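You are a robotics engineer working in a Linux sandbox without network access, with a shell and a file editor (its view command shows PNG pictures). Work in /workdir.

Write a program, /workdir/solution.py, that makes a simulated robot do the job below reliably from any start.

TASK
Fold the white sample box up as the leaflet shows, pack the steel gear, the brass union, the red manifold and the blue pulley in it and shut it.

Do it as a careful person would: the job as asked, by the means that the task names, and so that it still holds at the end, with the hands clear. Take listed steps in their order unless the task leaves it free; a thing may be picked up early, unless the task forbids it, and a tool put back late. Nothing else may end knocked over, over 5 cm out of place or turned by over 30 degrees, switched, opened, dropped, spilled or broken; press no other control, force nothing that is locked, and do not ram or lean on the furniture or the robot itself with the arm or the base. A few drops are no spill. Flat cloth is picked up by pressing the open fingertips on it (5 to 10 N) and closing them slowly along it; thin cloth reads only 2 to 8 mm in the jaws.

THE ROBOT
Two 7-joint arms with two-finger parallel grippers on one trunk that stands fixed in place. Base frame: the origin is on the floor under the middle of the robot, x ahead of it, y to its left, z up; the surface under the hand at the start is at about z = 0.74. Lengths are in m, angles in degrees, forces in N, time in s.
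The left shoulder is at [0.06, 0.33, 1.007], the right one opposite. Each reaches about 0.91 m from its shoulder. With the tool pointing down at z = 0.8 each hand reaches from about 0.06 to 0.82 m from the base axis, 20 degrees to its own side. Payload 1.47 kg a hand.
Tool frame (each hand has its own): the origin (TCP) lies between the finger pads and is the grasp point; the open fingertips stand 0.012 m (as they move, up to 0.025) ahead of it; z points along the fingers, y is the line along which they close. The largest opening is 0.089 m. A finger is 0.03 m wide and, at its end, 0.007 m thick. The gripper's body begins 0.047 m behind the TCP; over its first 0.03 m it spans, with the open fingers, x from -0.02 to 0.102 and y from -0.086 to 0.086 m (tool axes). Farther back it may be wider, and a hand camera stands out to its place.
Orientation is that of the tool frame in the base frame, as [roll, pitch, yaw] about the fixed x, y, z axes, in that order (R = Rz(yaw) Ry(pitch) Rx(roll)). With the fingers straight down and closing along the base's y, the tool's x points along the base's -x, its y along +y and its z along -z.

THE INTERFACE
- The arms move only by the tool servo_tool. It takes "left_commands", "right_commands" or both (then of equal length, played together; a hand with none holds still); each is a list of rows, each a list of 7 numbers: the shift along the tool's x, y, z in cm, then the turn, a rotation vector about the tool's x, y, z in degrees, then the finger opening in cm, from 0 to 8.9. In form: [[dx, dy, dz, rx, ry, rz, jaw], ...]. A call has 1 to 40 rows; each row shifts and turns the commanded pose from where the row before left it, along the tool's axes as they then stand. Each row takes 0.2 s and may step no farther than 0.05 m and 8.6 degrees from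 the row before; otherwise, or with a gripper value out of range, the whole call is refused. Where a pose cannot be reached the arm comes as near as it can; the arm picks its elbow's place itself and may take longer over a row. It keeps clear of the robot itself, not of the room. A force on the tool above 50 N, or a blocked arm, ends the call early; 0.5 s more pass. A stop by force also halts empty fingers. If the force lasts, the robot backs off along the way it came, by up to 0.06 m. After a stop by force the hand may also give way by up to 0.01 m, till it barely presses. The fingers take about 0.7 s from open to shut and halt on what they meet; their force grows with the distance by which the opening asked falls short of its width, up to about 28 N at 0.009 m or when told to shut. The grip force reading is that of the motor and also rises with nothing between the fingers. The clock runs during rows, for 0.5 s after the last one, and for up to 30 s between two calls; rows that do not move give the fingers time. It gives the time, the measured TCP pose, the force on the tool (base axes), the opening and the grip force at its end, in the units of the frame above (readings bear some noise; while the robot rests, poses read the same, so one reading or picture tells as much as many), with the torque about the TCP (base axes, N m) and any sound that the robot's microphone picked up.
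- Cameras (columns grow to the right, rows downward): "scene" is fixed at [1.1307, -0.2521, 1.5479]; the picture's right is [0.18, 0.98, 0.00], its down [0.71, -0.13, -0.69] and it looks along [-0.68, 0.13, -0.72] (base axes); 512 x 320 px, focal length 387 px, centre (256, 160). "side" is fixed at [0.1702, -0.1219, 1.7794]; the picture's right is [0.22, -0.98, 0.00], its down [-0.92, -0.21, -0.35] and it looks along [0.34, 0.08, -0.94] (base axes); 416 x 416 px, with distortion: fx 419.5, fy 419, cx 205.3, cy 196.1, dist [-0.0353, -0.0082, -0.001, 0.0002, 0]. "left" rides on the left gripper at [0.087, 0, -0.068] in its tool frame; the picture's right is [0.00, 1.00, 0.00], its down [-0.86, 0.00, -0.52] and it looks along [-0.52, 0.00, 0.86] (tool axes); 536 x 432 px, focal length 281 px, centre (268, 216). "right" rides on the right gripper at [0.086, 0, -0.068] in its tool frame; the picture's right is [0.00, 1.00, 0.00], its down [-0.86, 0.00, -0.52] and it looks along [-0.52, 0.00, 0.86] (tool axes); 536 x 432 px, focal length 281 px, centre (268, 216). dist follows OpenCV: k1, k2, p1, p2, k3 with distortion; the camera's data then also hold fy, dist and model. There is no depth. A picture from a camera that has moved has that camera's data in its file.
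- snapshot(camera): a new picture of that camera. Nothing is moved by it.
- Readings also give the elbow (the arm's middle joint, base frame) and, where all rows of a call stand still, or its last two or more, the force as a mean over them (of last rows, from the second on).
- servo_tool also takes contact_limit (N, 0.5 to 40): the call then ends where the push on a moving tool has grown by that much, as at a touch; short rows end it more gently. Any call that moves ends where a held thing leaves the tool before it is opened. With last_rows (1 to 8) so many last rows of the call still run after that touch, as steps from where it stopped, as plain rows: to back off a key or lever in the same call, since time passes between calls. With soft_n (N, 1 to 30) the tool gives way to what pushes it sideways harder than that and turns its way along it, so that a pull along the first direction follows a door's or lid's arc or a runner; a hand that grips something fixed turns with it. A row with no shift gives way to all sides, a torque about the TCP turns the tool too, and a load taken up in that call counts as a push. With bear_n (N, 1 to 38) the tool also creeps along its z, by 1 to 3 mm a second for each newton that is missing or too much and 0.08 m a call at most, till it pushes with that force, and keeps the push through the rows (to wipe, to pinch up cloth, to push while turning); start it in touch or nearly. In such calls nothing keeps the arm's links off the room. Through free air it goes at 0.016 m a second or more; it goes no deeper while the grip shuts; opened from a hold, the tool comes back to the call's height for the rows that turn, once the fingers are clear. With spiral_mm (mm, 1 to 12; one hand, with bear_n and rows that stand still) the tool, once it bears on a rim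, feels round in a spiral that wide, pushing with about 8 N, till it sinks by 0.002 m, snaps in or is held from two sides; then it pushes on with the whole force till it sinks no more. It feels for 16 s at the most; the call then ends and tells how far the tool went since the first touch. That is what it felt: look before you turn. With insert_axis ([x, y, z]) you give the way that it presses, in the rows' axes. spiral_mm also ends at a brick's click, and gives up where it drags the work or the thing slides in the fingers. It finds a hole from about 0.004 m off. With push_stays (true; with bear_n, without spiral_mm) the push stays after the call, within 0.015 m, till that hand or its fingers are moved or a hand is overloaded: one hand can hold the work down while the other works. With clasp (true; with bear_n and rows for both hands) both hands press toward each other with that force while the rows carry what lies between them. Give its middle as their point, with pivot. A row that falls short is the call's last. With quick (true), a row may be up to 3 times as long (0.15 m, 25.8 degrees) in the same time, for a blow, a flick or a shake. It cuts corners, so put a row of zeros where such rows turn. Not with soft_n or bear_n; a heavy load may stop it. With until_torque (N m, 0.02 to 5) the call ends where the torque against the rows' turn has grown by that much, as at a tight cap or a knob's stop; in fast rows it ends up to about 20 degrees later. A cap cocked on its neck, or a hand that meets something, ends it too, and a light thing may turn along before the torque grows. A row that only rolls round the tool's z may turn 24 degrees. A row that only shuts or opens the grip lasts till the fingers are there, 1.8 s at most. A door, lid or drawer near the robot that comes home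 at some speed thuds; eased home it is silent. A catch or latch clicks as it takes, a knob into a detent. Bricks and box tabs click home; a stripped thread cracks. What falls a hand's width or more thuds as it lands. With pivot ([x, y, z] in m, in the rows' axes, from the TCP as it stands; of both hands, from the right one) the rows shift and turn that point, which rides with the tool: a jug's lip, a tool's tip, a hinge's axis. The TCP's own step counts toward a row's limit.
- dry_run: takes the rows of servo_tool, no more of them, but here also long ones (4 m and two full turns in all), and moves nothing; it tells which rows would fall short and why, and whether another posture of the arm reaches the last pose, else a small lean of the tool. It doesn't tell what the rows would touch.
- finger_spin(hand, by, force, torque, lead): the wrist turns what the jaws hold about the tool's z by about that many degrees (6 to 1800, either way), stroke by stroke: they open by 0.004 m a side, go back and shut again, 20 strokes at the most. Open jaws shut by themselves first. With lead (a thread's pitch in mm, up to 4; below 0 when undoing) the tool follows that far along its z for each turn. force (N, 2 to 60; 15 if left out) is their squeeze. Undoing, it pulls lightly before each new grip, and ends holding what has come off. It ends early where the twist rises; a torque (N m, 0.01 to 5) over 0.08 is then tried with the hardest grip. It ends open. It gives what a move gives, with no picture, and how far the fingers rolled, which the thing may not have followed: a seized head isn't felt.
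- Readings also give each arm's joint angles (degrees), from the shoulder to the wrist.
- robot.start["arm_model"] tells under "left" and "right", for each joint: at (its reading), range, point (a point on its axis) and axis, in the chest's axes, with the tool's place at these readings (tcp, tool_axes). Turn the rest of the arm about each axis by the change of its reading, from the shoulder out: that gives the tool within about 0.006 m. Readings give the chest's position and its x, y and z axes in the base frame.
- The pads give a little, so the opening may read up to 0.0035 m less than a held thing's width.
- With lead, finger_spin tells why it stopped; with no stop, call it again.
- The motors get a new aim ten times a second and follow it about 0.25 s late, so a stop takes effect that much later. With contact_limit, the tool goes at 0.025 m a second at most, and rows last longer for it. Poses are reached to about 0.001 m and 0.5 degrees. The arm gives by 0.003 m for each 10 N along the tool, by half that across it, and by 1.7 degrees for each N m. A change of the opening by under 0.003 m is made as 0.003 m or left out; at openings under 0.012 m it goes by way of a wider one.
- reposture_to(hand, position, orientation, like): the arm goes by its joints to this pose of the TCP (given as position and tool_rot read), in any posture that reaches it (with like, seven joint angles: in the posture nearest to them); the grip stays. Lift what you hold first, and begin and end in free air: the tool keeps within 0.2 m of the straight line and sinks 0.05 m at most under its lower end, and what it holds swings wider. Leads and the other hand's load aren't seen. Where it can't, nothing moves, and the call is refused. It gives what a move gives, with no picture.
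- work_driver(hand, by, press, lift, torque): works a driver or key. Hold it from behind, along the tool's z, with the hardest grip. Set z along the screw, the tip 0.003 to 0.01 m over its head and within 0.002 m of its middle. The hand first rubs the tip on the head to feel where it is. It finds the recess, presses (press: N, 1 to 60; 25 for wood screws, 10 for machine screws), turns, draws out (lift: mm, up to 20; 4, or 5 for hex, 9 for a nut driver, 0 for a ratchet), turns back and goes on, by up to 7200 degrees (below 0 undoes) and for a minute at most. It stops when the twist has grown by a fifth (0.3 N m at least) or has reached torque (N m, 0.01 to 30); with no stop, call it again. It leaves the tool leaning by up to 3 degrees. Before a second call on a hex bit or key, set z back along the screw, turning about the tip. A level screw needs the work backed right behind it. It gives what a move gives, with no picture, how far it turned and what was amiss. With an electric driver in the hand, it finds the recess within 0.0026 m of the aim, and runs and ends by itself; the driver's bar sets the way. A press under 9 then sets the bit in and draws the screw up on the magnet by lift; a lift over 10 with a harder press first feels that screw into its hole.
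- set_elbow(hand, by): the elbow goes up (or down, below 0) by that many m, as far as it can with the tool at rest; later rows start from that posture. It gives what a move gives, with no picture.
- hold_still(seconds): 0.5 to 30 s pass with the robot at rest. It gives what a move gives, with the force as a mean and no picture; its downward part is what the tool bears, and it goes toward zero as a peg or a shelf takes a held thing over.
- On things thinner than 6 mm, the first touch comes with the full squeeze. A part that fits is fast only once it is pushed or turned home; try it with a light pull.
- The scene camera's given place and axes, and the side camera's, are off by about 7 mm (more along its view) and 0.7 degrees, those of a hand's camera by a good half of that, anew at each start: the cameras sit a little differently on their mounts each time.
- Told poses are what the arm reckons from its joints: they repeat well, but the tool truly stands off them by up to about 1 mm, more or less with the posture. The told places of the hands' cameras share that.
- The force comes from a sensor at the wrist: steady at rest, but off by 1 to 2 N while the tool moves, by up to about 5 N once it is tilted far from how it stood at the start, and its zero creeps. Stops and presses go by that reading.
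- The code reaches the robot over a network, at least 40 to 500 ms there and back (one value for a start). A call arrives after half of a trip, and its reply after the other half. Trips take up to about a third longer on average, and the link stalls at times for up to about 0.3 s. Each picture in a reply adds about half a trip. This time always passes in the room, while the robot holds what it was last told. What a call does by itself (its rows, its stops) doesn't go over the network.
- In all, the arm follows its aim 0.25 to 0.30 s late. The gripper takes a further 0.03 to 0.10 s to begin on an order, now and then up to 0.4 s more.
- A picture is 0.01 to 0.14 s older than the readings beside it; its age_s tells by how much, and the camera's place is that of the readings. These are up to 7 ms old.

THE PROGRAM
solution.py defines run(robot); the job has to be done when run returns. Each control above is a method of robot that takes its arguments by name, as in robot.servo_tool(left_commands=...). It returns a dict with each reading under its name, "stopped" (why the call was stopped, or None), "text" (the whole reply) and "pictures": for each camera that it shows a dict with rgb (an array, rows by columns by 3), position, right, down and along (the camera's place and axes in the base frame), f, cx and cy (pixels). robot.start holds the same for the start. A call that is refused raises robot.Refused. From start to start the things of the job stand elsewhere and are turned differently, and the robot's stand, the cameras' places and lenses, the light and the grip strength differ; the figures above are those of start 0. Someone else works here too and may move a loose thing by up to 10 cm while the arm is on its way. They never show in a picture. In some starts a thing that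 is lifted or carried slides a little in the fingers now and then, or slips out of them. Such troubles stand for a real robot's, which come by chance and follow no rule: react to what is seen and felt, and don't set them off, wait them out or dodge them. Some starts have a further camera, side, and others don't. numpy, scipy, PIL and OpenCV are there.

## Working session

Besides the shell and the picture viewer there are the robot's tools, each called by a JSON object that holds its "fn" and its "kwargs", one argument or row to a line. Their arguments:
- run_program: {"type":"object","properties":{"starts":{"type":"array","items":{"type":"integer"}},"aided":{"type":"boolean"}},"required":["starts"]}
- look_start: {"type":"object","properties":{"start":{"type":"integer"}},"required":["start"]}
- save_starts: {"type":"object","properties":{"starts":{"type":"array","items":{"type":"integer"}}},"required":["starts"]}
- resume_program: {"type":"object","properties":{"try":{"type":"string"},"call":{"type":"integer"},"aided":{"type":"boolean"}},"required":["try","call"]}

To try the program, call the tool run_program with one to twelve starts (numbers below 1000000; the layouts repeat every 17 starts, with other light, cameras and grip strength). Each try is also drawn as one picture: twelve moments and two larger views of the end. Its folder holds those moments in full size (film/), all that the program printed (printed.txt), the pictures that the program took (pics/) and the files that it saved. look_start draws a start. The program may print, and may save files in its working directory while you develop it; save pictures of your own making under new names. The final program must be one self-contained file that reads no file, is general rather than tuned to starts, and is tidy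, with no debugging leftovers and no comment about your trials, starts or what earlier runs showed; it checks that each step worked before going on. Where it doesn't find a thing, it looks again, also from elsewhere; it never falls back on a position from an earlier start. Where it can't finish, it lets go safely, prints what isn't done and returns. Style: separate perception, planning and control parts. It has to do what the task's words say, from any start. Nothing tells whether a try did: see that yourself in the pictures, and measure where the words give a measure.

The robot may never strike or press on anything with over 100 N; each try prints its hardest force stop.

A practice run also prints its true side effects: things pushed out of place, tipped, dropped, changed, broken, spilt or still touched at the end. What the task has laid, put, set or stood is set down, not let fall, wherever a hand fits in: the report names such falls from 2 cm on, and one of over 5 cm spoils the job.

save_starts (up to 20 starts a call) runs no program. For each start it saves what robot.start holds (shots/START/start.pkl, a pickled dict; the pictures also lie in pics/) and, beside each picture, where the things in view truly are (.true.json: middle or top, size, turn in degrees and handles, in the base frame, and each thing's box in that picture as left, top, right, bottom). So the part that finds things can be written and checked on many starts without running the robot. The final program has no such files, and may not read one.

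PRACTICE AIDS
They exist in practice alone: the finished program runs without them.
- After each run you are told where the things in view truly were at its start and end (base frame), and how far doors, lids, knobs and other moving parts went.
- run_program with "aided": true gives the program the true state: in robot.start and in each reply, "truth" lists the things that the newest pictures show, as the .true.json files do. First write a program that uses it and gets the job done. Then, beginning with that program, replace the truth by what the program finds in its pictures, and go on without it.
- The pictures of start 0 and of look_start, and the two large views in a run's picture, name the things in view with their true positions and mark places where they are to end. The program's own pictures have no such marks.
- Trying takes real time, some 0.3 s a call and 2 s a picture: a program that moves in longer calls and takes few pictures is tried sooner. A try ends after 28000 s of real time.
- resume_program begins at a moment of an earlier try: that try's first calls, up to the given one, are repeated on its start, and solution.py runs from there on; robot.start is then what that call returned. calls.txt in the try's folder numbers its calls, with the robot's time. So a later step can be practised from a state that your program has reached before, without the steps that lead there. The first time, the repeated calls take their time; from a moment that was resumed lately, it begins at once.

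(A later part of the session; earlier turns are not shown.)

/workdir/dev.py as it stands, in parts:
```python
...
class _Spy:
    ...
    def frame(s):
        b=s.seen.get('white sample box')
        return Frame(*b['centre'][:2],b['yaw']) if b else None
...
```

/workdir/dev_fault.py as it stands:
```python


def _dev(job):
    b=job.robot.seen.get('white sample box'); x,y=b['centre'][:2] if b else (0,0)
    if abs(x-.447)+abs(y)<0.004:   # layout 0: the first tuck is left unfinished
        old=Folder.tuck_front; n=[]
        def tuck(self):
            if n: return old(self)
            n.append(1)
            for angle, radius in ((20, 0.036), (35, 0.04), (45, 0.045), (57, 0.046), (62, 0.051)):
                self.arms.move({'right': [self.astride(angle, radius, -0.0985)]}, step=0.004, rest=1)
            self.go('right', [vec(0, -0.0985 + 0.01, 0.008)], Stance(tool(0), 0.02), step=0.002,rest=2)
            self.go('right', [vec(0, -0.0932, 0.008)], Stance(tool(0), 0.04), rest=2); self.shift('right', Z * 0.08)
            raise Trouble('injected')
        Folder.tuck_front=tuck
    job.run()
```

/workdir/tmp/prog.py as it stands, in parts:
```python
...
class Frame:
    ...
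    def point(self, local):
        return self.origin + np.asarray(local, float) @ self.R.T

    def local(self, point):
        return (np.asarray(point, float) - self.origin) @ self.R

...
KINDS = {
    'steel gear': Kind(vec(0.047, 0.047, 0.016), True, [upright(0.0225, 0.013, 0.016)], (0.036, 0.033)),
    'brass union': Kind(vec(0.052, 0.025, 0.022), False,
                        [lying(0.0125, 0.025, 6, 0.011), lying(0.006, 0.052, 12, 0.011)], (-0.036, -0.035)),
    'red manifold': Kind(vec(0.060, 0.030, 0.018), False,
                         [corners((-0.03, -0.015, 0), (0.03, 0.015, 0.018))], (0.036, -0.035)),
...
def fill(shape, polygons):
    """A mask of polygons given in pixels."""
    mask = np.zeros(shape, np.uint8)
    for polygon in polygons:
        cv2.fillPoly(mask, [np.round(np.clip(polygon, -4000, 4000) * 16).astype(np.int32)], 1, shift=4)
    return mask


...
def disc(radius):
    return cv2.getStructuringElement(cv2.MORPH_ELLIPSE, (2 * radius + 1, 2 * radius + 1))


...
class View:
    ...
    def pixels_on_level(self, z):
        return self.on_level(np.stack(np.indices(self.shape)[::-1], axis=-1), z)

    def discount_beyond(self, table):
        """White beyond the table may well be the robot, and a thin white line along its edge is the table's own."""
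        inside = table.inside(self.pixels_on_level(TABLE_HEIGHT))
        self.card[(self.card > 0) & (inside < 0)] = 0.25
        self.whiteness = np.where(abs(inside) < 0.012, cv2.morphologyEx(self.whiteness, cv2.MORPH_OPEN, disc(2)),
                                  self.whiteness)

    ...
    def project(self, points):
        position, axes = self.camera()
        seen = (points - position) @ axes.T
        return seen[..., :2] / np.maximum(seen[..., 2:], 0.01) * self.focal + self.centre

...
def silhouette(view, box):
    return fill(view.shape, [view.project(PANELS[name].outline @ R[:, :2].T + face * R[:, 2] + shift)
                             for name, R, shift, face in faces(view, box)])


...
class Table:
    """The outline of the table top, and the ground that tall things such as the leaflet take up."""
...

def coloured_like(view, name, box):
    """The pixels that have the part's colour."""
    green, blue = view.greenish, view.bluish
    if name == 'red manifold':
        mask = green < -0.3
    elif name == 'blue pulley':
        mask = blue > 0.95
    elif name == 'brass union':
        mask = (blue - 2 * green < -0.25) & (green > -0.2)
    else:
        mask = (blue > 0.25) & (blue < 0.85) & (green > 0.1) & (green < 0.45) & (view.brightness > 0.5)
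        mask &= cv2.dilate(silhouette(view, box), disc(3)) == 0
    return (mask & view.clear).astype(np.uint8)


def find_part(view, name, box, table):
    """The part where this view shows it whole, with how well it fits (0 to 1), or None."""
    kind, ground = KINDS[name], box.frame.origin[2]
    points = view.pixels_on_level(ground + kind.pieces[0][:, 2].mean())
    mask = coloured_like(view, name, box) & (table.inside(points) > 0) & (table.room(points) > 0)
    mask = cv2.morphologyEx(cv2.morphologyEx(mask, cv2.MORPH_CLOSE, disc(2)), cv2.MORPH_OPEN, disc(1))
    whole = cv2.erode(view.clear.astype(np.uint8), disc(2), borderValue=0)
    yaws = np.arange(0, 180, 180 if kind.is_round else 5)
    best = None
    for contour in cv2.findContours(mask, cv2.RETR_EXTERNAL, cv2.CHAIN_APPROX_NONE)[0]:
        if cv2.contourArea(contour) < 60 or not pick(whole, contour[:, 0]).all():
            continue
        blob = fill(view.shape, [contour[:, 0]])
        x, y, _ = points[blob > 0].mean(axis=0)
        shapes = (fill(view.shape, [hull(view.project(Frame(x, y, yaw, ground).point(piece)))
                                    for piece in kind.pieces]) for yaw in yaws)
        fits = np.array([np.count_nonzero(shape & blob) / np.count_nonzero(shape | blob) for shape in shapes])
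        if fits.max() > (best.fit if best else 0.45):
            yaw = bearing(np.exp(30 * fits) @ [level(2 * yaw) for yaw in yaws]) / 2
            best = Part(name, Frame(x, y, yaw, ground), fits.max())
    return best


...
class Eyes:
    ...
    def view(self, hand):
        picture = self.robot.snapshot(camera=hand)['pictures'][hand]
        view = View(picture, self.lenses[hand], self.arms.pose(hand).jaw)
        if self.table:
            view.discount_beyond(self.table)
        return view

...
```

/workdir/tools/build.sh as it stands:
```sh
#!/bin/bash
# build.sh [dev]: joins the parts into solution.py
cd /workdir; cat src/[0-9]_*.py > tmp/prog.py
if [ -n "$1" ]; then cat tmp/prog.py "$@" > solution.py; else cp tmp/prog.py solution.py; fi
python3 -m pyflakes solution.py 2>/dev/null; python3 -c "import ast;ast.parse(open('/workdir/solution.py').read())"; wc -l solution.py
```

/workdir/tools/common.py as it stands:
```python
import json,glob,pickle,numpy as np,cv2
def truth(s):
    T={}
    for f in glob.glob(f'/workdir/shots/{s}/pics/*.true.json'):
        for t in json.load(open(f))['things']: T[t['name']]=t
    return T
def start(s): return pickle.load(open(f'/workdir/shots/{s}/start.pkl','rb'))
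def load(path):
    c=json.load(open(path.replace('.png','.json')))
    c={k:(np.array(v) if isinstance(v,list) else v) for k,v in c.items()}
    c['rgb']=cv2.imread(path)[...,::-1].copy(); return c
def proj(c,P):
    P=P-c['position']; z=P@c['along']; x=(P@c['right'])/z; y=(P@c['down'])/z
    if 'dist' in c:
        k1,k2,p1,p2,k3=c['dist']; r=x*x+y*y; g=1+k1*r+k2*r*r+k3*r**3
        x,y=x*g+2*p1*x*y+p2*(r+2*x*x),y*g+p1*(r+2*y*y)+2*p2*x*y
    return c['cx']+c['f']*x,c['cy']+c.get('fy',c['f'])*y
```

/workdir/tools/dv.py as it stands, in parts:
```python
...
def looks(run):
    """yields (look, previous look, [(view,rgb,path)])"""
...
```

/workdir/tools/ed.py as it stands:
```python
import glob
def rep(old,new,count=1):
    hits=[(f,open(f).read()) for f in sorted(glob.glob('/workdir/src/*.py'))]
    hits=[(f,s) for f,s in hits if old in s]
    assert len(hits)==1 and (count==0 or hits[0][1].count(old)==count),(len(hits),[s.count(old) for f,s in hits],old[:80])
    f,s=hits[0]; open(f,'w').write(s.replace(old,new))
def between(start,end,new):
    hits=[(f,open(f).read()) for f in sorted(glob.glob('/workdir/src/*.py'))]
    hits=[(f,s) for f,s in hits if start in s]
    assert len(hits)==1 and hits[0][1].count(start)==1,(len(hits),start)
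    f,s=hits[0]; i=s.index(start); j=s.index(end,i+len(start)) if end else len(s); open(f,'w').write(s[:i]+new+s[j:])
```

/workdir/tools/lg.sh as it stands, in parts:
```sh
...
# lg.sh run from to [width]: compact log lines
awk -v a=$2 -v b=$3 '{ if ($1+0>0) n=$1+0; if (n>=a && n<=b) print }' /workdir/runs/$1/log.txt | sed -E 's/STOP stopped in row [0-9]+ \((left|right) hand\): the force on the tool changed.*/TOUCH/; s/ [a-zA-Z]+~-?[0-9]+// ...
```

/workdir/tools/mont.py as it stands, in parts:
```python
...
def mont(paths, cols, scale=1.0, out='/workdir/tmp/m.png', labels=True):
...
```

```bash
cd /workdir && sed -n '1,28p;484,500p' runs/045_start14/log.txt | sed -E 's/ [a-zA-Z]+[~=]-?[0-9]+//g; s/ F\[[^]]*\]//g' | cut -c1-120 | grep -v reposture; ls runs/045_start14/pics | grep png | head -80 | tr '\n' ' '; cat tools/mont.py tools/dv.py
```

```text
## cwd /workdir/runs/045_start14
6 16 travel<views_from  |l [6.8 195.1 282.1] w0 o0 s59 |r [26.4 -299.7 297.3] w0 o0 s80 | 499 113 -1.0  
7 21 travel<views_from  |l [16.5 239.8 295.3] w0 o0 s75 |r [26.4 -299.8 297.2] w0 o0 s80 | 499 113 -1.0  
8 snap left
9 snap right
15 32 travel<views_from  |r [22.9 -119.2 297.6] w0 o151 s81 | 499 113 -1.0  
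16 snap right
18 41 travel<views_from  |r [25.7 -265.8 297.6] w0 o39 s70 | 499 113 -1.0  
19 snap right
23 52 travel<views_from  |l [19.3 114.1 297.7] w0 o0 s78 | 499 113 -1.0  
24 snap left
   agreement 0.97
## parts gear [426.5, 605.5] 0 fit 0.58; union [-0.3, 0.0] 0 fit 0.79; manifold [0.7, -0.2] -0 fit 0.95; pulley [-0.2, -
## look 499 112 -1.1 err 0.2 -1.1 -0.1 
## parts union [1.5, -0.2] 1 fit 0.83; manifold [1.5, -0.1] -1 fit 0.94; pulley [1.2, -0.2] 0 fit 0.93; gear [-1.5, -0.2
433 804 travel<go_over  |r [-94.6 -237.5 93.8] w72 o74 s31 | 474 43 0.0 
434 snap right
## parts union [1.5, -0.2] 1 fit 0.83; manifold [1.5, -0.1] -1 fit 0.94; pulley [1.2, -0.2] 0 fit 0.93; gear [-1.5, -0.2
435 809 travel<views_from  |r [-1.0 -249.7 298.4] w0 o39 s70 | 474 43 0.0 
436 snap right
## parts union [0.3, 0.6] 0 fit 0.84; manifold [1.4, 1.3] 0 fit 0.92; pulley [-0.0, 0.4] 0 fit 0.92;
439 814 travel<views_from  |r [139.7 -190.5 297.8] w0 o156 s55 | 474 43 0.0 
440 snap right
## parts union [1.2, -0.6] 0 fit 0.87; manifold [1.2, -0.3] -0 fit 0.93; pulley [-0.0, 0.4] 0 fit 0.92;
441 822 travel<views_from  |r [-81.1 -219.2 298.7] w0 o290 s42 | 474 43 0.0 
442 snap right
## parts union [1.2, -0.6] 0 fit 0.87; manifold [1.5, -0.1] -1 fit 0.93; pulley [1.2, -0.3] 0 fit 0.94; gear [-1.6, -0.5
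000_left.png 000_right.png 000_scene.png 000_side.png 011_left.png 012_right.png 020_right.png 025_right.png 031_left.png 039_right.png 057_left.png 058_right.png 061_left.png 062_right.png 074_left.png 075_right.png 081_left.png 082_right.png 116_left.png 117_right.png 124_left.png 125_right.png 153_left.png 154_right.png 160_left.png 161_right.png 188_left.png 189_right.png 196_left.png 197_right.png 222_left.png 223_right.png 232_left.png 233_right.png 281_left.png 282_right.png 297_left.png 298_right.png 323_left.png 324_right.png 328_left.png 329_right.png 336_left.png 337_right.png 364_left.png 365_right.png 368_left.png 369_right.png 374_left.png 375_right.png 404_left.png 405_right.png 418_left.png 419_right.png 434_left.png 435_right.png 443_left.png 444_right.png 457_left.png 458_right.png 476_right.png 481_right.png 485_right.png 490_right.png 492_right.png 496_right.png 498_right.png 502_right.png 504_right.png 508_right.png 512_right.png 516_right.png 520_right.png 524_right.png 526_right.png 530_right.png 532_right.png 537_right.png 540_right.png 544_right.png import sys, cv2, numpy as np
def mont(paths, cols, scale=1.0, out='/workdir/tmp/m.png', labels=True):
    ims=[]
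    for p in paths:
        im=cv2.imread(p) if isinstance(p,str) else p
        if im is None: continue
        im=cv2.resize(im,None,fx=scale,fy=scale,interpolation=cv2.INTER_CUBIC if scale>1 else cv2.INTER_AREA)
        if labels and isinstance(p,str):
            cv2.putText(im,'/'.join(p.split('/')[-3:]),(3,12),cv2.FONT_HERSHEY_SIMPLEX,0.4,(0,255,255),1)
        ims.append(im)
    h=max(i.shape[0] for i in ims); w=max(i.shape[1] for i in ims)
    rows=(len(ims)+cols-1)//cols
    M=np.zeros((rows*h,cols*w,3),np.uint8)
    for k,i in enumerate(ims):
        r,c=divmod(k,cols); M[r*h:r*h+i.shape[0],c*w:c*w+i.shape[1]]=i
    cv2.imwrite(out,M)
if __name__=='__main__':
    mont(sys.argv[4:],int(sys.argv[2]),float(sys.argv[3]),sys.argv[1])
import sys,time; sys.path[:0]=['/workdir/tools','/workdir/tmp']
from common import *; from prog import *; from mont import mont
np.set_printoptions(precision=2,suppress=True,linewidth=200)
def draw(v,rgb,box,k=2):
    im=np.ascontiguousarray(rgb[...,::-1]); im[~v.clear]//=2; im=cv2.resize(im,None,fx=k,fy=k,interpolation=cv2.INTER_CUBIC)
    e=outline_in(v,box); p=v.project(in_space(box,e)); o=edge_offsets(v,p,e.across,3)
    for q,d in zip(p,o): cv2.circle(im,tuple(np.round(((q+0.5)*k-0.5)*16).astype(int)),int(11*k),(0,200,0) if abs(d)<1 else (0,0,255),-1,cv2.LINE_AA,4)
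    return im
def tmap(t):
    im=np.dstack([(t.room_distances<0)*255,(t.edge_distances>0)*120,(t.edge_distances>0)*160]).astype('u1'); return np.ascontiguousarray(im.transpose(1,0,2)[::-1,::-1])
def looks(run):
    """yields (look, previous look, [(view,rgb,path)])"""
    d=pickle.load(open(f'/workdir/runs/{run}/dev.pkl','rb')); pics=sorted(p for p in glob.glob(f'/workdir/runs/{run}/pics/*.png') if '/000_' not in p)
    pics.sort(key=lambda p:int(p.split('/')[-1].split('_')[0])); k=0; prev=None
    for L in d['looks']:
        lens={}
        for h,(m,c) in L['lens'].items(): lens[h]=Lens(); lens[h].mount=m; lens[h].table_colour=c
        vs=[]
        for n,h,jaw in L['views']:
            c=load(pics[k]); assert h in pics[k]; vs.append((View(c,lens[h],jaw),c['rgb'],pics[k])); k+=1
        L['box']=Box(Frame(*L['frame']),L['angles']); yield L,prev,vs; prev=L
```

```bash
cd /workdir && P=runs/045_start14/pics; tools/py tools/mont.py tmp/m.png 3 0.8 $P/011_left.png $P/012_right.png $P/025_right.png $P/031_left.png $P/492_right.png $P/496_right.png
```

```text
(no output)
```

View /workdir/tmp/m.png

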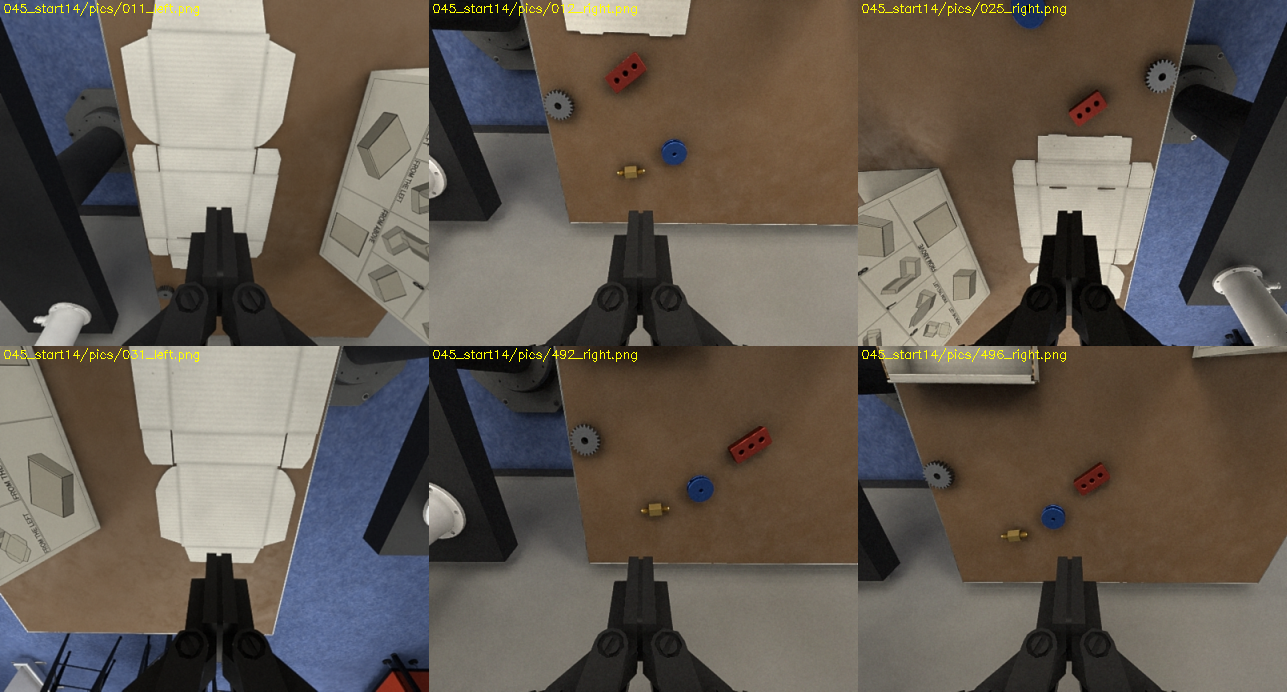

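```bash
cd /workdir && ls runs/045_start3/pics | tail -12; head -c 600 runs/045_start3/pics/$(ls runs/045_start3/pics | grep json | tail -1); cat > tmp/v1.py <<'EOF'
from dv import *
ims=[]
for r in ('045_start3','045_start10','045_start15'):
    Ls=list(looks(r)); L,prev,vs=Ls[-2]
    ims+= [vs[-2][2],vs[-1][2],vs[-3][2]]
mont(ims,3,0.8)
EOF
tools/py tmp/v1.py
```

```text
637_left.json
637_left.png
638_right.json
638_right.png
659_left.json
659_left.png
660_right.json
660_right.png
662_left.json
662_left.png
663_right.json
663_right.png
{"position": [0.5074, -0.2251, 1.0696], "right": [-1.0, -0.0076, -0.0001], "down": [-0.0066, 0.8573, 0.5149], "along": [-0.0038, 0.5148, -0.8573], "f": 281.0, "cx": 268.0, "cy": 216.0, "age_s": 0.046}
```

View /workdir/tmp/m.png

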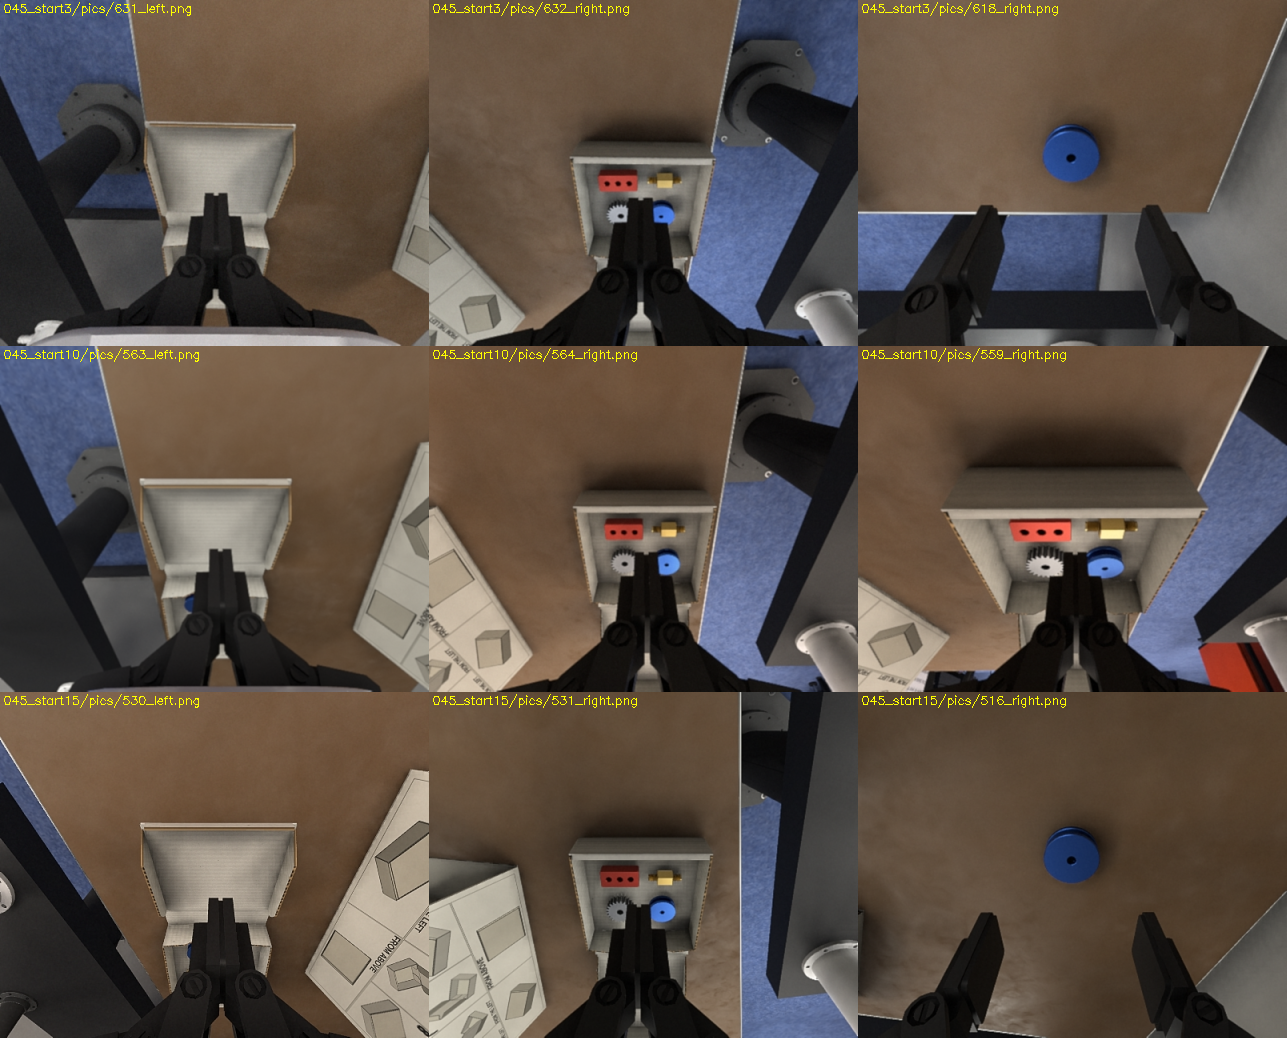

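```bash
cd /workdir && for s in 15 3 10; do echo "== $s"; grep -B4 -A9 'slipped out' runs/045_start$s/log.txt | grep -v -E 'reposture|snap|## parts' | sed -E 's/ [a-zA-Z]+[~=]-?[0-9]+//g; s/STOP stopped in/STOP/; s/ o-?[0-9]+ s[0-9]+//; s/\| [0-9]+ -?[0-9]+ -?[0-9.]+//' | cut -c1-150; done | head -90
```

```text
== 15
452 824 pick_up<carry  |r [254.8 -248.5 8.9] F[0.2 -0.3 -0.4] w71  
453 826 grip<pick_up  |r [255.0 -248.4 4.0] F[0.5 -0.2 -0.6] w44  
454 827 pick_up<carry  |r [254.5 -249.0 37.1] F[-0.3 0.2 -0.8] w44  
455 827 travel<set_down  |r [251.3 -249.5 36.6] F[0.1 0.0 -0.5] w0  STOP row 1 (right hand): the held thing left the tool; the commanded pose is now t
## blue pulley: the part slipped out of the fingers
456 828 grip<carry  |r [251.2 -249.6 35.9] F[0.1 -0.1 -0.7] w10  
457 830 withdraw<withdraw  |r [251.1 -249.9 130.6] F[0.3 0.1 -0.8] w10  
461 838 travel<views_from  |r [59.0 -256.1 297.6] F[-0.2 -0.0 -0.6] w0  
463 844 travel<go_over  |r [255.0 -254.0 92.6] F[0.2 -0.1 -0.5] w71  
== 3
32 78 travel<pick_up  |r [-20.6 -275.5 34.7] F[0.0 0.2 0.2] w51   
33 79 pick_up<carry  |r [-20.7 -275.6 6.1] F[0.1 0.3 -0.4] w51   
34 80 grip<pick_up  |r [-20.6 -275.6 3.9] F[0.6 0.3 -0.3] w25   
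35 82 pick_up<carry  |r [-21.3 -275.5 38.3] F[-0.2 0.1 -0.4] w0   STOP row 2 (right hand): the held thing left the tool; the commanded pose is now the
## brass union: the part slipped out of the fingers
36 83 grip<carry  |r [-21.2 -275.6 37.7] F[-0.2 0.0 -0.3] w10   
37 84 withdraw<withdraw  |r [-21.2 -275.6 130.1] F[0.0 0.0 -0.4] w10   
38 91 travel<views_from  |r [-137.0 -257.2 296.7] F[0.3 0.3 -0.7] w0   
41 99 travel<go_over  |r [-27.6 -266.5 90.9] F[-0.2 0.1 -0.8] w51   
--
471 874 travel<pick_up  |r [296.1 -218.0 42.0] F[0.4 0.5 -0.3] w73  
472 875 pick_up<carry  |r [296.2 -219.2 12.5] F[0.3 0.2 -0.5] w73  
473 876 grip<pick_up  |r [297.6 -218.8 7.3] F[0.4 0.4 -0.4] w46  
474 878 pick_up<carry  |r [298.0 -218.5 39.1] F[0.3 0.1 -0.6] w19  STOP row 2 (right hand): the held thing left the tool; the commanded pose is now th
## steel gear: the part slipped out of the fingers
475 879 grip<carry  |r [297.9 -218.4 39.3] F[0.3 -0.1 -0.6] w29  
476 880 withdraw<withdraw  |r [298.2 -218.2 130.0] F[0.6 0.1 -0.6] w29  
478 888 travel<views_from  |r [1.1 -207.1 297.2] F[0.2 0.2 -0.7] w0  
480 894 travel<go_over  |r [296.8 -224.1 96.0] F[0.2 0.1 -0.5] w73  
--
498 928 pick_up<carry  |r [169.7 -300.5 5.9] F[0.4 -0.3 -0.4] w51  
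499 930 grip<pick_up  |r [169.7 -300.5 3.5] F[0.7 -0.3 -0.3] w25  
500 931 pick_up<carry  |r [169.8 -300.2 36.9] F[0.4 0.2 -1.3] w25  
501 937 travel<set_down  |r [-33.7 -92.8 75.9] F[0.3 0.1 -0.3] w0  STOP row 30 (right hand): the held thing left the tool; the commanded pose is now t
## brass union: the part slipped out of the fingers
502 938 grip<carry  |r [-33.9 -92.8 75.2] F[0.2 0.2 -0.4] w10  
503 940 withdraw<withdraw  |r [-33.7 -93.5 130.3] F[0.1 0.0 -0.5] w10  
506 947 travel<views_from  |r [0.7 -210.6 297.1] F[0.2 0.1 -0.4] w0  
509 952 travel<go_over  |r [-51.7 -150.6 94.9] F[0.4 -0.4 -0.6] w78  
--
526 983 pick_up<carry  |r [170.0 -252.7 6.2] F[0.2 -0.2 -0.6] w51  
527 984 grip<pick_up  |r [170.0 -252.7 3.7] F[0.3 -0.3 -0.7] w25  
528 985 pick_up<carry  |r [169.8 -252.2 37.0] F[0.4 0.3 -2.2] w25  
529 987 travel<set_down  |r [102.8 -252.6 37.5] F[0.1 0.2 -0.9] w0  STOP row 5 (right hand): the held thing left the tool; the commanded pose is now t
## brass union: the part slipped out of the fingers
530 988 grip<carry  |r [102.7 -252.7 36.9] F[0.2 0.1 -0.8] w10  
531 989 withdraw<withdraw  |r [103.0 -252.7 130.0] F[0.0 0.1 -0.6] w10  
533 996 travel<views_from  |r [0.9 -210.0 298.0] F[0.0 -0.3 -0.4] w0  
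536 1002 travel<go_over  |r [147.8 -236.6 91.4] F[0.4 -0.3 -0.8] w51  
== 10
423 845 pick_up<carry  |r [66.0 -318.1 7.8] F[0.4 -0.7 -0.2] w56  
424 846 grip<pick_up  |r [65.9 -318.2 4.4] F[0.6 -0.6 -0.5] w30  
425 848 pick_up<carry  |r [66.1 -317.9 37.1] F[0.5 -0.5 -1.7] w30  
426 853 travel<set_down  |r [37.9 -155.0 71.9] F[0.6 -0.7 -0.8] w0  STOP row 19 (right hand): the held thing left the tool; the commanded pose is now 
## red manifold: the part slipped out of the fingers
427 854 grip<carry  |r [37.7 -155.3 71.4] F[0.4 -0.8 -0.9] w10  
428 855 withdraw<withdraw  |r [37.8 -155.4 129.9] F[0.6 -0.9 -1.1] w10  
431 863 travel<views_from  |r [9.2 -248.1 297.8] F[0.8 -1.1 -0.4] w0  
434 868 travel<go_over  |r [34.2 -153.5 96.4] F[0.3 -0.8 -0.5] w86  
--
450 897 pick_up<carry  |r [90.8 -287.9 7.3] F[0.4 -0.7 -0.2] w56  
451 899 grip<pick_up  |r [90.8 -288.3 4.1] F[0.6 -0.9 -0.3] w30  
452 900 pick_up<carry  |r [91.4 -287.7 37.1] F[0.9 -0.9 -1.3] w30  
453 903 travel<set_down  |r [6.4 -180.0 37.7] F[0.2 -0.4 -0.9] w0  STOP row 13 (right hand): the held thing left the tool; the commanded pose is now t
## red manifold: the part slipped out of the fingers
454 904 grip<carry  |r [6.7 -179.9 37.2] F[0.4 -0.7 -0.5] w10  
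455 906 withdraw<withdraw  |r [6.0 -180.4 129.6] F[0.5 -0.7 -0.9] w10  
460 916 travel<views_from  |r [9.8 -247.8 297.6] F[0.7 -1.0 -0.9] w0  
```

```bash
cd /workdir && for s in 2 8 0 3 6; do echo "== $s"; grep -B4 'an ear catches' runs/045_start$s/log.txt | grep -v -E 'reposture|snap|## ' | sed -E 's/ [a-zA-Z]+[~]-?[0-9]+//g; s/STOP stopped in/STOP/; s/ o-?[0-9]+ s[0-9]+//; s/\| [0-9]+ -?[0-9]+ -?[0-9.]+//' | cut -c1-150; done; grep -h 'force on the tool changed' runs/045_start2/log.txt | head -0
```

```text
== 2
151 287 travel<sweep_ears  |r [-146.5 -99.1 97.2] F[0.5 -0.2 -0.2] w0  NBE=-39 NS=94 NFE=-39 fBE=-40 fFE=86 fS=86 
152 288 sweep_ears<repeat  |r [-146.5 -99.7 16.8] F[0.7 -0.8 -0.4] w0  NBE=-39 NS=94 NFE=-39 fBE=-40 fFE=86 fS=86 
153 292 sweep_ears<repeat  |r [-84.5 -139.9 16.5] F[-0.2 0.0 -0.3] w0  NBE=-39 NS=93 NFE=28 fBE=-40 fFE=86 fS=86 STOP row 7 (right hand): the force on
154 293 sweep_ears<repeat  |r [-147.2 -98.6 16.3] F[0.2 -0.5 -0.1] w0  NBE=-39 NS=93 NFE=4 fBE=-40 fFE=86 fS=86 
== 8
138 270 travel<sweep_ears  |r [-146.2 -96.7 96.2] F[-0.1 -0.6 0.3] w0  NS=94 NFE=-40 NBE=-40 fS=87 fFE=87 fBE=-40 
139 271 sweep_ears<repeat  |r [-145.5 -96.7 16.2] F[-0.1 -0.6 0.8] w0  NS=94 NFE=-40 NBE=-40 fS=87 fFE=87 fBE=-40 
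140 275 sweep_ears<repeat  |r [-83.5 -138.5 15.5] F[-0.3 -1.3 0.6] w0  NS=93 NFE=28 NBE=-40 fS=87 fFE=87 fBE=-40 STOP row 7 (right hand): the force on
141 276 sweep_ears<repeat  |r [-146.5 -97.5 16.7] F[0.0 -0.6 0.3] w0  NS=93 NFE=4 NBE=-40 fS=87 fFE=87 fBE=-40 
== 0
147 291 travel<sweep_ears  |r [-145.1 -98.9 97.0] F[0.1 0.1 -0.2] w0  fS=86 NS=94 fBE=-41 NBE=-39 fFE=87 NFE=-39 
148 292 sweep_ears<repeat  |r [-145.5 -99.3 16.2] F[0.0 0.0 0.0] w0  fS=86 NS=94 fBE=-41 NBE=-39 fFE=87 NFE=-39 
149 297 sweep_ears<repeat  |r [-83.3 -140.2 17.2] F[-0.4 -0.0 0.4] w0  fS=86 NS=93 fBE=-41 NBE=-39 fFE=87 NFE=29 STOP row 7 (right hand): the force on
150 298 sweep_ears<repeat  |r [-147.0 -99.0 15.3] F[0.0 0.0 0.4] w0  fS=86 NS=93 fBE=-41 NBE=-39 fFE=87 NFE=4 
== 3
210 378 travel<sweep_ears  |r [-145.4 -99.3 95.2] F[-0.3 0.0 -0.8] w0  NBE=-39 NS=94 NFE=-39 fBE=-41 fS=86 fFE=87 
211 380 sweep_ears<repeat  |r [-145.3 -98.9 16.3] F[0.0 0.2 -0.6] w0  NBE=-39 NS=94 NFE=-39 fBE=-41 fS=86 fFE=87 
212 384 sweep_ears<repeat  |r [-81.9 -138.2 16.3] F[-0.4 -0.5 -0.5] w0  NBE=-39 NS=93 NFE=30 fBE=-41 fS=86 fFE=87 STOP row 7 (right hand): the force o
213 385 sweep_ears<repeat  |r [-145.1 -99.4 16.0] F[-0.1 -0.5 -1.0] w0  NBE=-39 NS=93 NFE=4 fBE=-41 fS=86 fFE=87 
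== 6
163 344 travel<sweep_ears  |r [-147.0 -97.0 95.8] F[0.0 0.0 0.0] w0  NFE=-40 NS=94 NBE=-40 fFE=88 fS=87 fBE=-40 
164 345 sweep_ears<repeat  |r [-146.6 -97.1 16.0] F[0.0 0.0 -0.3] w0  NFE=-40 NS=94 NBE=-40 fFE=88 fS=87 fBE=-40 
165 350 sweep_ears<repeat  |r [-87.4 -140.6 15.5] F[-0.3 -0.2 -0.1] w0  NFE=24 NS=94 NBE=-40 fFE=88 fS=87 fBE=-40 STOP row 7 (right hand): the force o
166 351 sweep_ears<repeat  |r [-147.0 -97.7 16.1] F[-0.5 0.0 -0.3] w0  NFE=4 NS=94 NBE=-40 fFE=88 fS=87 fBE=-40 
```

```bash
cd /workdir && grep -c MOVED runs/045*/log.txt | tr '\n' ' '; grep -h MOVED runs/045*/log.txt | head -20; cat > tmp/v2.py <<'EOF'
from dv import *
import glob
ims=[]
for r in sorted(glob.glob('/workdir/runs/045_*')+glob.glob('/workdir/runs/042_*')):
    r=r.split('/')[-1]; Ls=list(looks(r))
    if len(Ls)<3 or Ls[-1][0]['angles']['lid']<60: continue
    L,prev,vs=Ls[-2]; v,rgb,p=vs[-1]; b=L['box']; g=np.array(L['truth']['steel gear']['centre'])
    P=v.pixels_on_level(0.74+0.019); d=np.linalg.norm(P[...,:2]-g[:2],axis=-1)
    m=(d>0.007)&(d<0.016)&v.clear
    loc=b.frame.local(v.pixels_on_level(0.743)); fl=(abs(loc[...,0])<0.085)&(abs(loc[...,1])<0.085)&v.clear&(d>0.03)&(v.card>0)
    pc=lambda a,m:np.percentile(a[m],[5,50,95])
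    print(r,'gear b',pc(v.bluish,m),'g',pc(v.greenish,m),'r',pc(v.brightness,m),'| card b',pc(v.bluish,fl),'g',pc(v.greenish,fl),'r',pc(v.brightness,fl))
    med=np.median(v.bluish[fl]); c=v.project(b.frame.point((0,0,0))).astype(int); sl=(slice(c[1]-90,c[1]+70),slice(c[0]-90,c[0]+90))
    ims+=[np.ascontiguousarray(rgb[sl][...,::-1]),cv2.cvtColor(np.clip((v.bluish[sl]-med)*800+100,0,255).astype('u1'),cv2.COLOR_GRAY2BGR)]
mont(ims,8,0.9)
EOF
tools/py tmp/v2.py
```

```text
runs/045_start0/log.txt:1 runs/045_start10/log.txt:1 runs/045_start12/log.txt:1 runs/045_start14/log.txt:1 runs/045_start15/log.txt:1 runs/045_start2/log.txt:1 runs/045_start3/log.txt:2 runs/045_start5/log.txt:1 runs/045_start6/log.txt:1 runs/045_start8/log.txt:1    MOVED white sample box [0.447, 0.0, 0.741] [0.475, 0.041, 0.741] -10.0 0.0
   MOVED white sample box [0.515, 0.129, 0.741] [0.471, 0.045, 0.741] -15.0 -1.0
   MOVED white sample box [0.603, 0.075, 0.741] [0.489, 0.039, 0.741] -8.0 1.0
   MOVED white sample box [0.5, 0.114, 0.741] [0.473, 0.042, 0.741] -1.0 0.0
   MOVED brass union [0.453, -0.226, 0.769] [0.47, -0.224, 0.751] -16.0 -18.0
   MOVED white sample box [0.629, -0.023, 0.741] [0.519, 0.003, 0.741] 11.0 0.0
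   MOVED white sample box [0.592, 0.085, 0.741] [0.529, 0.005, 0.741] 28.0 6.0
   MOVED brass union [0.675, -0.249, 0.784] [0.655, -0.234, 0.751] -27.0 -94.0
   MOVED white sample box [0.559, 0.054, 0.741] [0.482, 0.042, 0.741] -26.0 -3.0
   MOVED white sample box [0.601, 0.055, 0.741] [0.517, 0.002, 0.742] -25.0 -3.0
   MOVED white sample box [0.47, 0.109, 0.741] [0.417, 0.078, 0.741] -6.0 1.0
042_start13 gear b [0.53 0.54 0.54] g [0.24 0.25 0.25] r [1.64 1.72 1.77] | card b [0.31 0.44 0.47] g [0.15 0.21 0.23] r [0.65 1.01 1.54]
042_start17 gear b [0.59 0.6  0.61] g [0.25 0.27 0.28] r [1.35 1.47 1.59] | card b [0.33 0.46 0.49] g [0.16 0.22 0.24] r [0.71 1.11 1.89]
042_start9 gear b [0.59 0.6  0.6 ] g [0.26 0.27 0.27] r [1.4  1.5  1.56] | card b [0.33 0.45 0.47] g [0.16 0.22 0.23] r [0.84 1.22 2.18]
045_start0 gear b [0.57 0.58 0.58] g [0.26 0.26 0.26] r [1.39 1.49 1.59] | card b [0.32 0.44 0.45] g [0.16 0.22 0.22] r [0.74 1.11 1.69]
045_start10 gear b [0.55 0.56 0.56] g [0.25 0.26 0.26] r [1.36 1.42 1.5 ] | card b [0.28 0.43 0.46] g [0.15 0.21 0.23] r [0.62 1.   1.54]
045_start12 gear b [0.54 0.54 0.55] g [0.24 0.25 0.25] r [1.4  1.49 1.52] | card b [0.31 0.44 0.46] g [0.16 0.22 0.23] r [0.57 0.92 1.48]
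045_start15 gear b [0.56 0.58 0.58] g [0.25 0.26 0.26] r [1.29 1.35 1.41] | card b [0.33 0.44 0.46] g [0.17 0.22 0.23] r [0.74 1.11 1.73]
045_start2 gear b [0.58 0.59 0.59] g [0.26 0.26 0.27] r [1.61 1.72 1.77] | card b [0.33 0.45 0.48] g [0.16 0.22 0.23] r [0.72 1.08 1.74]
045_start3 gear b [0.56 0.57 0.58] g [0.26 0.26 0.26] r [1.19 1.66 1.69] | card b [0.3  0.42 0.45] g [0.16 0.21 0.23] r [0.7  1.05 1.7 ]
045_start5 gear b [0.56 0.57 0.58] g [0.25 0.26 0.26] r [1.65 1.72 1.8 ] | card b [0.31 0.44 0.47] g [0.15 0.21 0.23] r [0.78 1.14 1.77]
045_start6 gear b [0.57 0.58 0.59] g [0.25 0.26 0.27] r [1.45 1.52 1.58] | card b [0.31 0.45 0.48] g [0.15 0.22 0.23] r [0.65 0.97 1.64]
045_start8 gear b [0.54 0.54 0.55] g [0.24 0.25 0.25] r [1.57 1.63 1.7 ] | card b [0.33 0.44 0.46] g [0.16 0.22 0.23] r [0.68 1.1  1.6 ]
```

View /workdir/tmp/m.png

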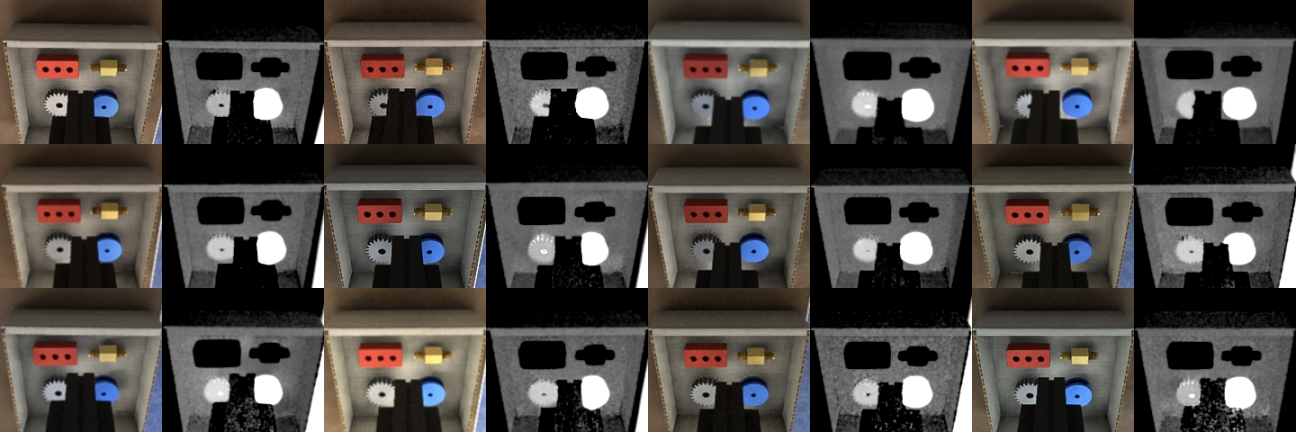

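```bash
cd /workdir && cp tmp/prog.py tmp/prog_old.py && cat > tmp/e5.py <<'EOF'
import sys; sys.path.insert(0,'/workdir/tools')
from ed import *
between("def coloured_like(view, name, box):","def find_part(view, name, box, table):",'''def steel_coloured(view, box):
    """Steel is much bluer than the table and a little bluer than the card, and has no thin lines."""
    green, blue = view.greenish, view.bluish
    on_box = cv2.dilate(silhouette(view, box), disc(3)) > 0
    card = blue[on_box & (view.card > 0)]
    least = np.where(on_box, np.median(card) + 0.06 if len(card) else 0.5, 0.25)
    mask = (blue > least) & (green > 0.1) & (green < 0.45) & (view.brightness > 0.5)
    mask &= cv2.dilate((blue > 0.85).astype(np.uint8), disc(2)) == 0
    mask = cv2.morphologyEx(mask.astype(np.uint8), cv2.MORPH_CLOSE, disc(1))
    return cv2.morphologyEx(mask, cv2.MORPH_OPEN, disc(3)) > 0


def coloured_like(view, name, box):
    """The pixels that have the part's colour."""
    green, blue = view.greenish, view.bluish
    if name == 'red manifold':
        mask = green < -0.3
    elif name == 'blue pulley':
        mask = blue > 0.95
    elif name == 'brass union':
        mask = (blue - 2 * green < -0.25) & (green > -0.2)
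    else:
        mask = steel_coloured(view, box)
    return (mask & view.clear).astype(np.uint8)


''')
rep('''        blob = fill(view.shape, [contour[:, 0]])
''','''        blob = fill(view.shape, [contour[:, 0]])
        if support[cv2.dilate(blob, disc(12)) > cv2.dilate(blob, disc(6))].mean() < 0.4:
            continue
''')
rep('''    yaws = np.arange(0, 180, 180 if kind.is_round else 5)
''','''    support = view.table | (silhouette(view, box) > 0)
    yaws = np.arange(0, 180, 180 if kind.is_round else 5)
''')
EOF
tools/py tmp/e5.py && tools/build.sh dev.py dev_fault.py && cat > tools/evp.py <<'EOF'
# offline check of find_part on stored pictures: old against new
from dv import *
import glob,prog_old,multiprocessing as mp
NAMES=sys.argv[2].split(',') if len(sys.argv)>2 else list(KINDS)
def one(r):
    r=r.split('/')[-1]; Ls=list(looks(r)); L0,_,v0=Ls[0]; out=[]
    if 'resume' in r or len(v0)<5: return []
    t=Table([v for v,_,_ in v0[:5]],L0['box'])
    for L,prev,vs in Ls:
        for i,(v,rgb,p) in enumerate(vs):
            if prev and 'left' in p.split('/')[-1]: continue
            if prev: v.discount_beyond(t)
            box=L['box'] if not prev or i>=len(vs)-2 else prev['box']
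            for n in NAMES:
                n=[k for k in KINDS if n in k][0]
                T=[np.array(x['truth'][n]['centre'][:2]) for x in (L,prev or L,L0) if n in x['truth']]
                res=[]
                for f in (prog_old.find_part,find_part):
                    a=f(v,n,box,t); res.append(None if not a else (1000*min([np.linalg.norm(a.frame.origin[:2]-q) for q in T]+[9]),a.fit,a.frame.origin[:2]))
                out.append((r,p.split('/')[-1],n,*res))
    return out
R=sum(mp.Pool(8).map(one,sorted(glob.glob('/workdir/runs/'+sys.argv[1]))),[])
pickle.dump(R,open('/workdir/tmp/evp.pkl','wb'))
for n in KINDS:
    X_=[x for x in R if x[2]==n]
    if not X_: continue
    for k,lab in ((3,'old'),(4,'new')):
        g=[x[k] for x in X_ if x[k] and x[k][0]<12]; b=[x for x in X_ if x[k] and x[k][0]>=12]
        print(n,lab,'good',len(g),'err',np.percentile([a[0] for a in g],[50,95,100]),'fit',np.percentile([a[1] for a in g],[0,5,50]),'bad',len(b))
    print('   bad new:',[(x[0][4:],x[1][:-4],int(x[4][0]),round(x[4][1],2)) for x in X_ if x[4] and x[4][0]>=12][:14])
    print('   lost:',[(x[0][4:],x[1][:-4],round(x[3][1],2)) for x in X_ if x[3] and x[3][0]<12 and not x[4]][:14])
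EOF
nproc; time tools/py tools/evp.py '04[25]_*'
```

```text
1962 solution.py
2
Still running in the background as job /tmp/bash_jobs.1000/8f2a6f80ea4a (pid 7391).
```

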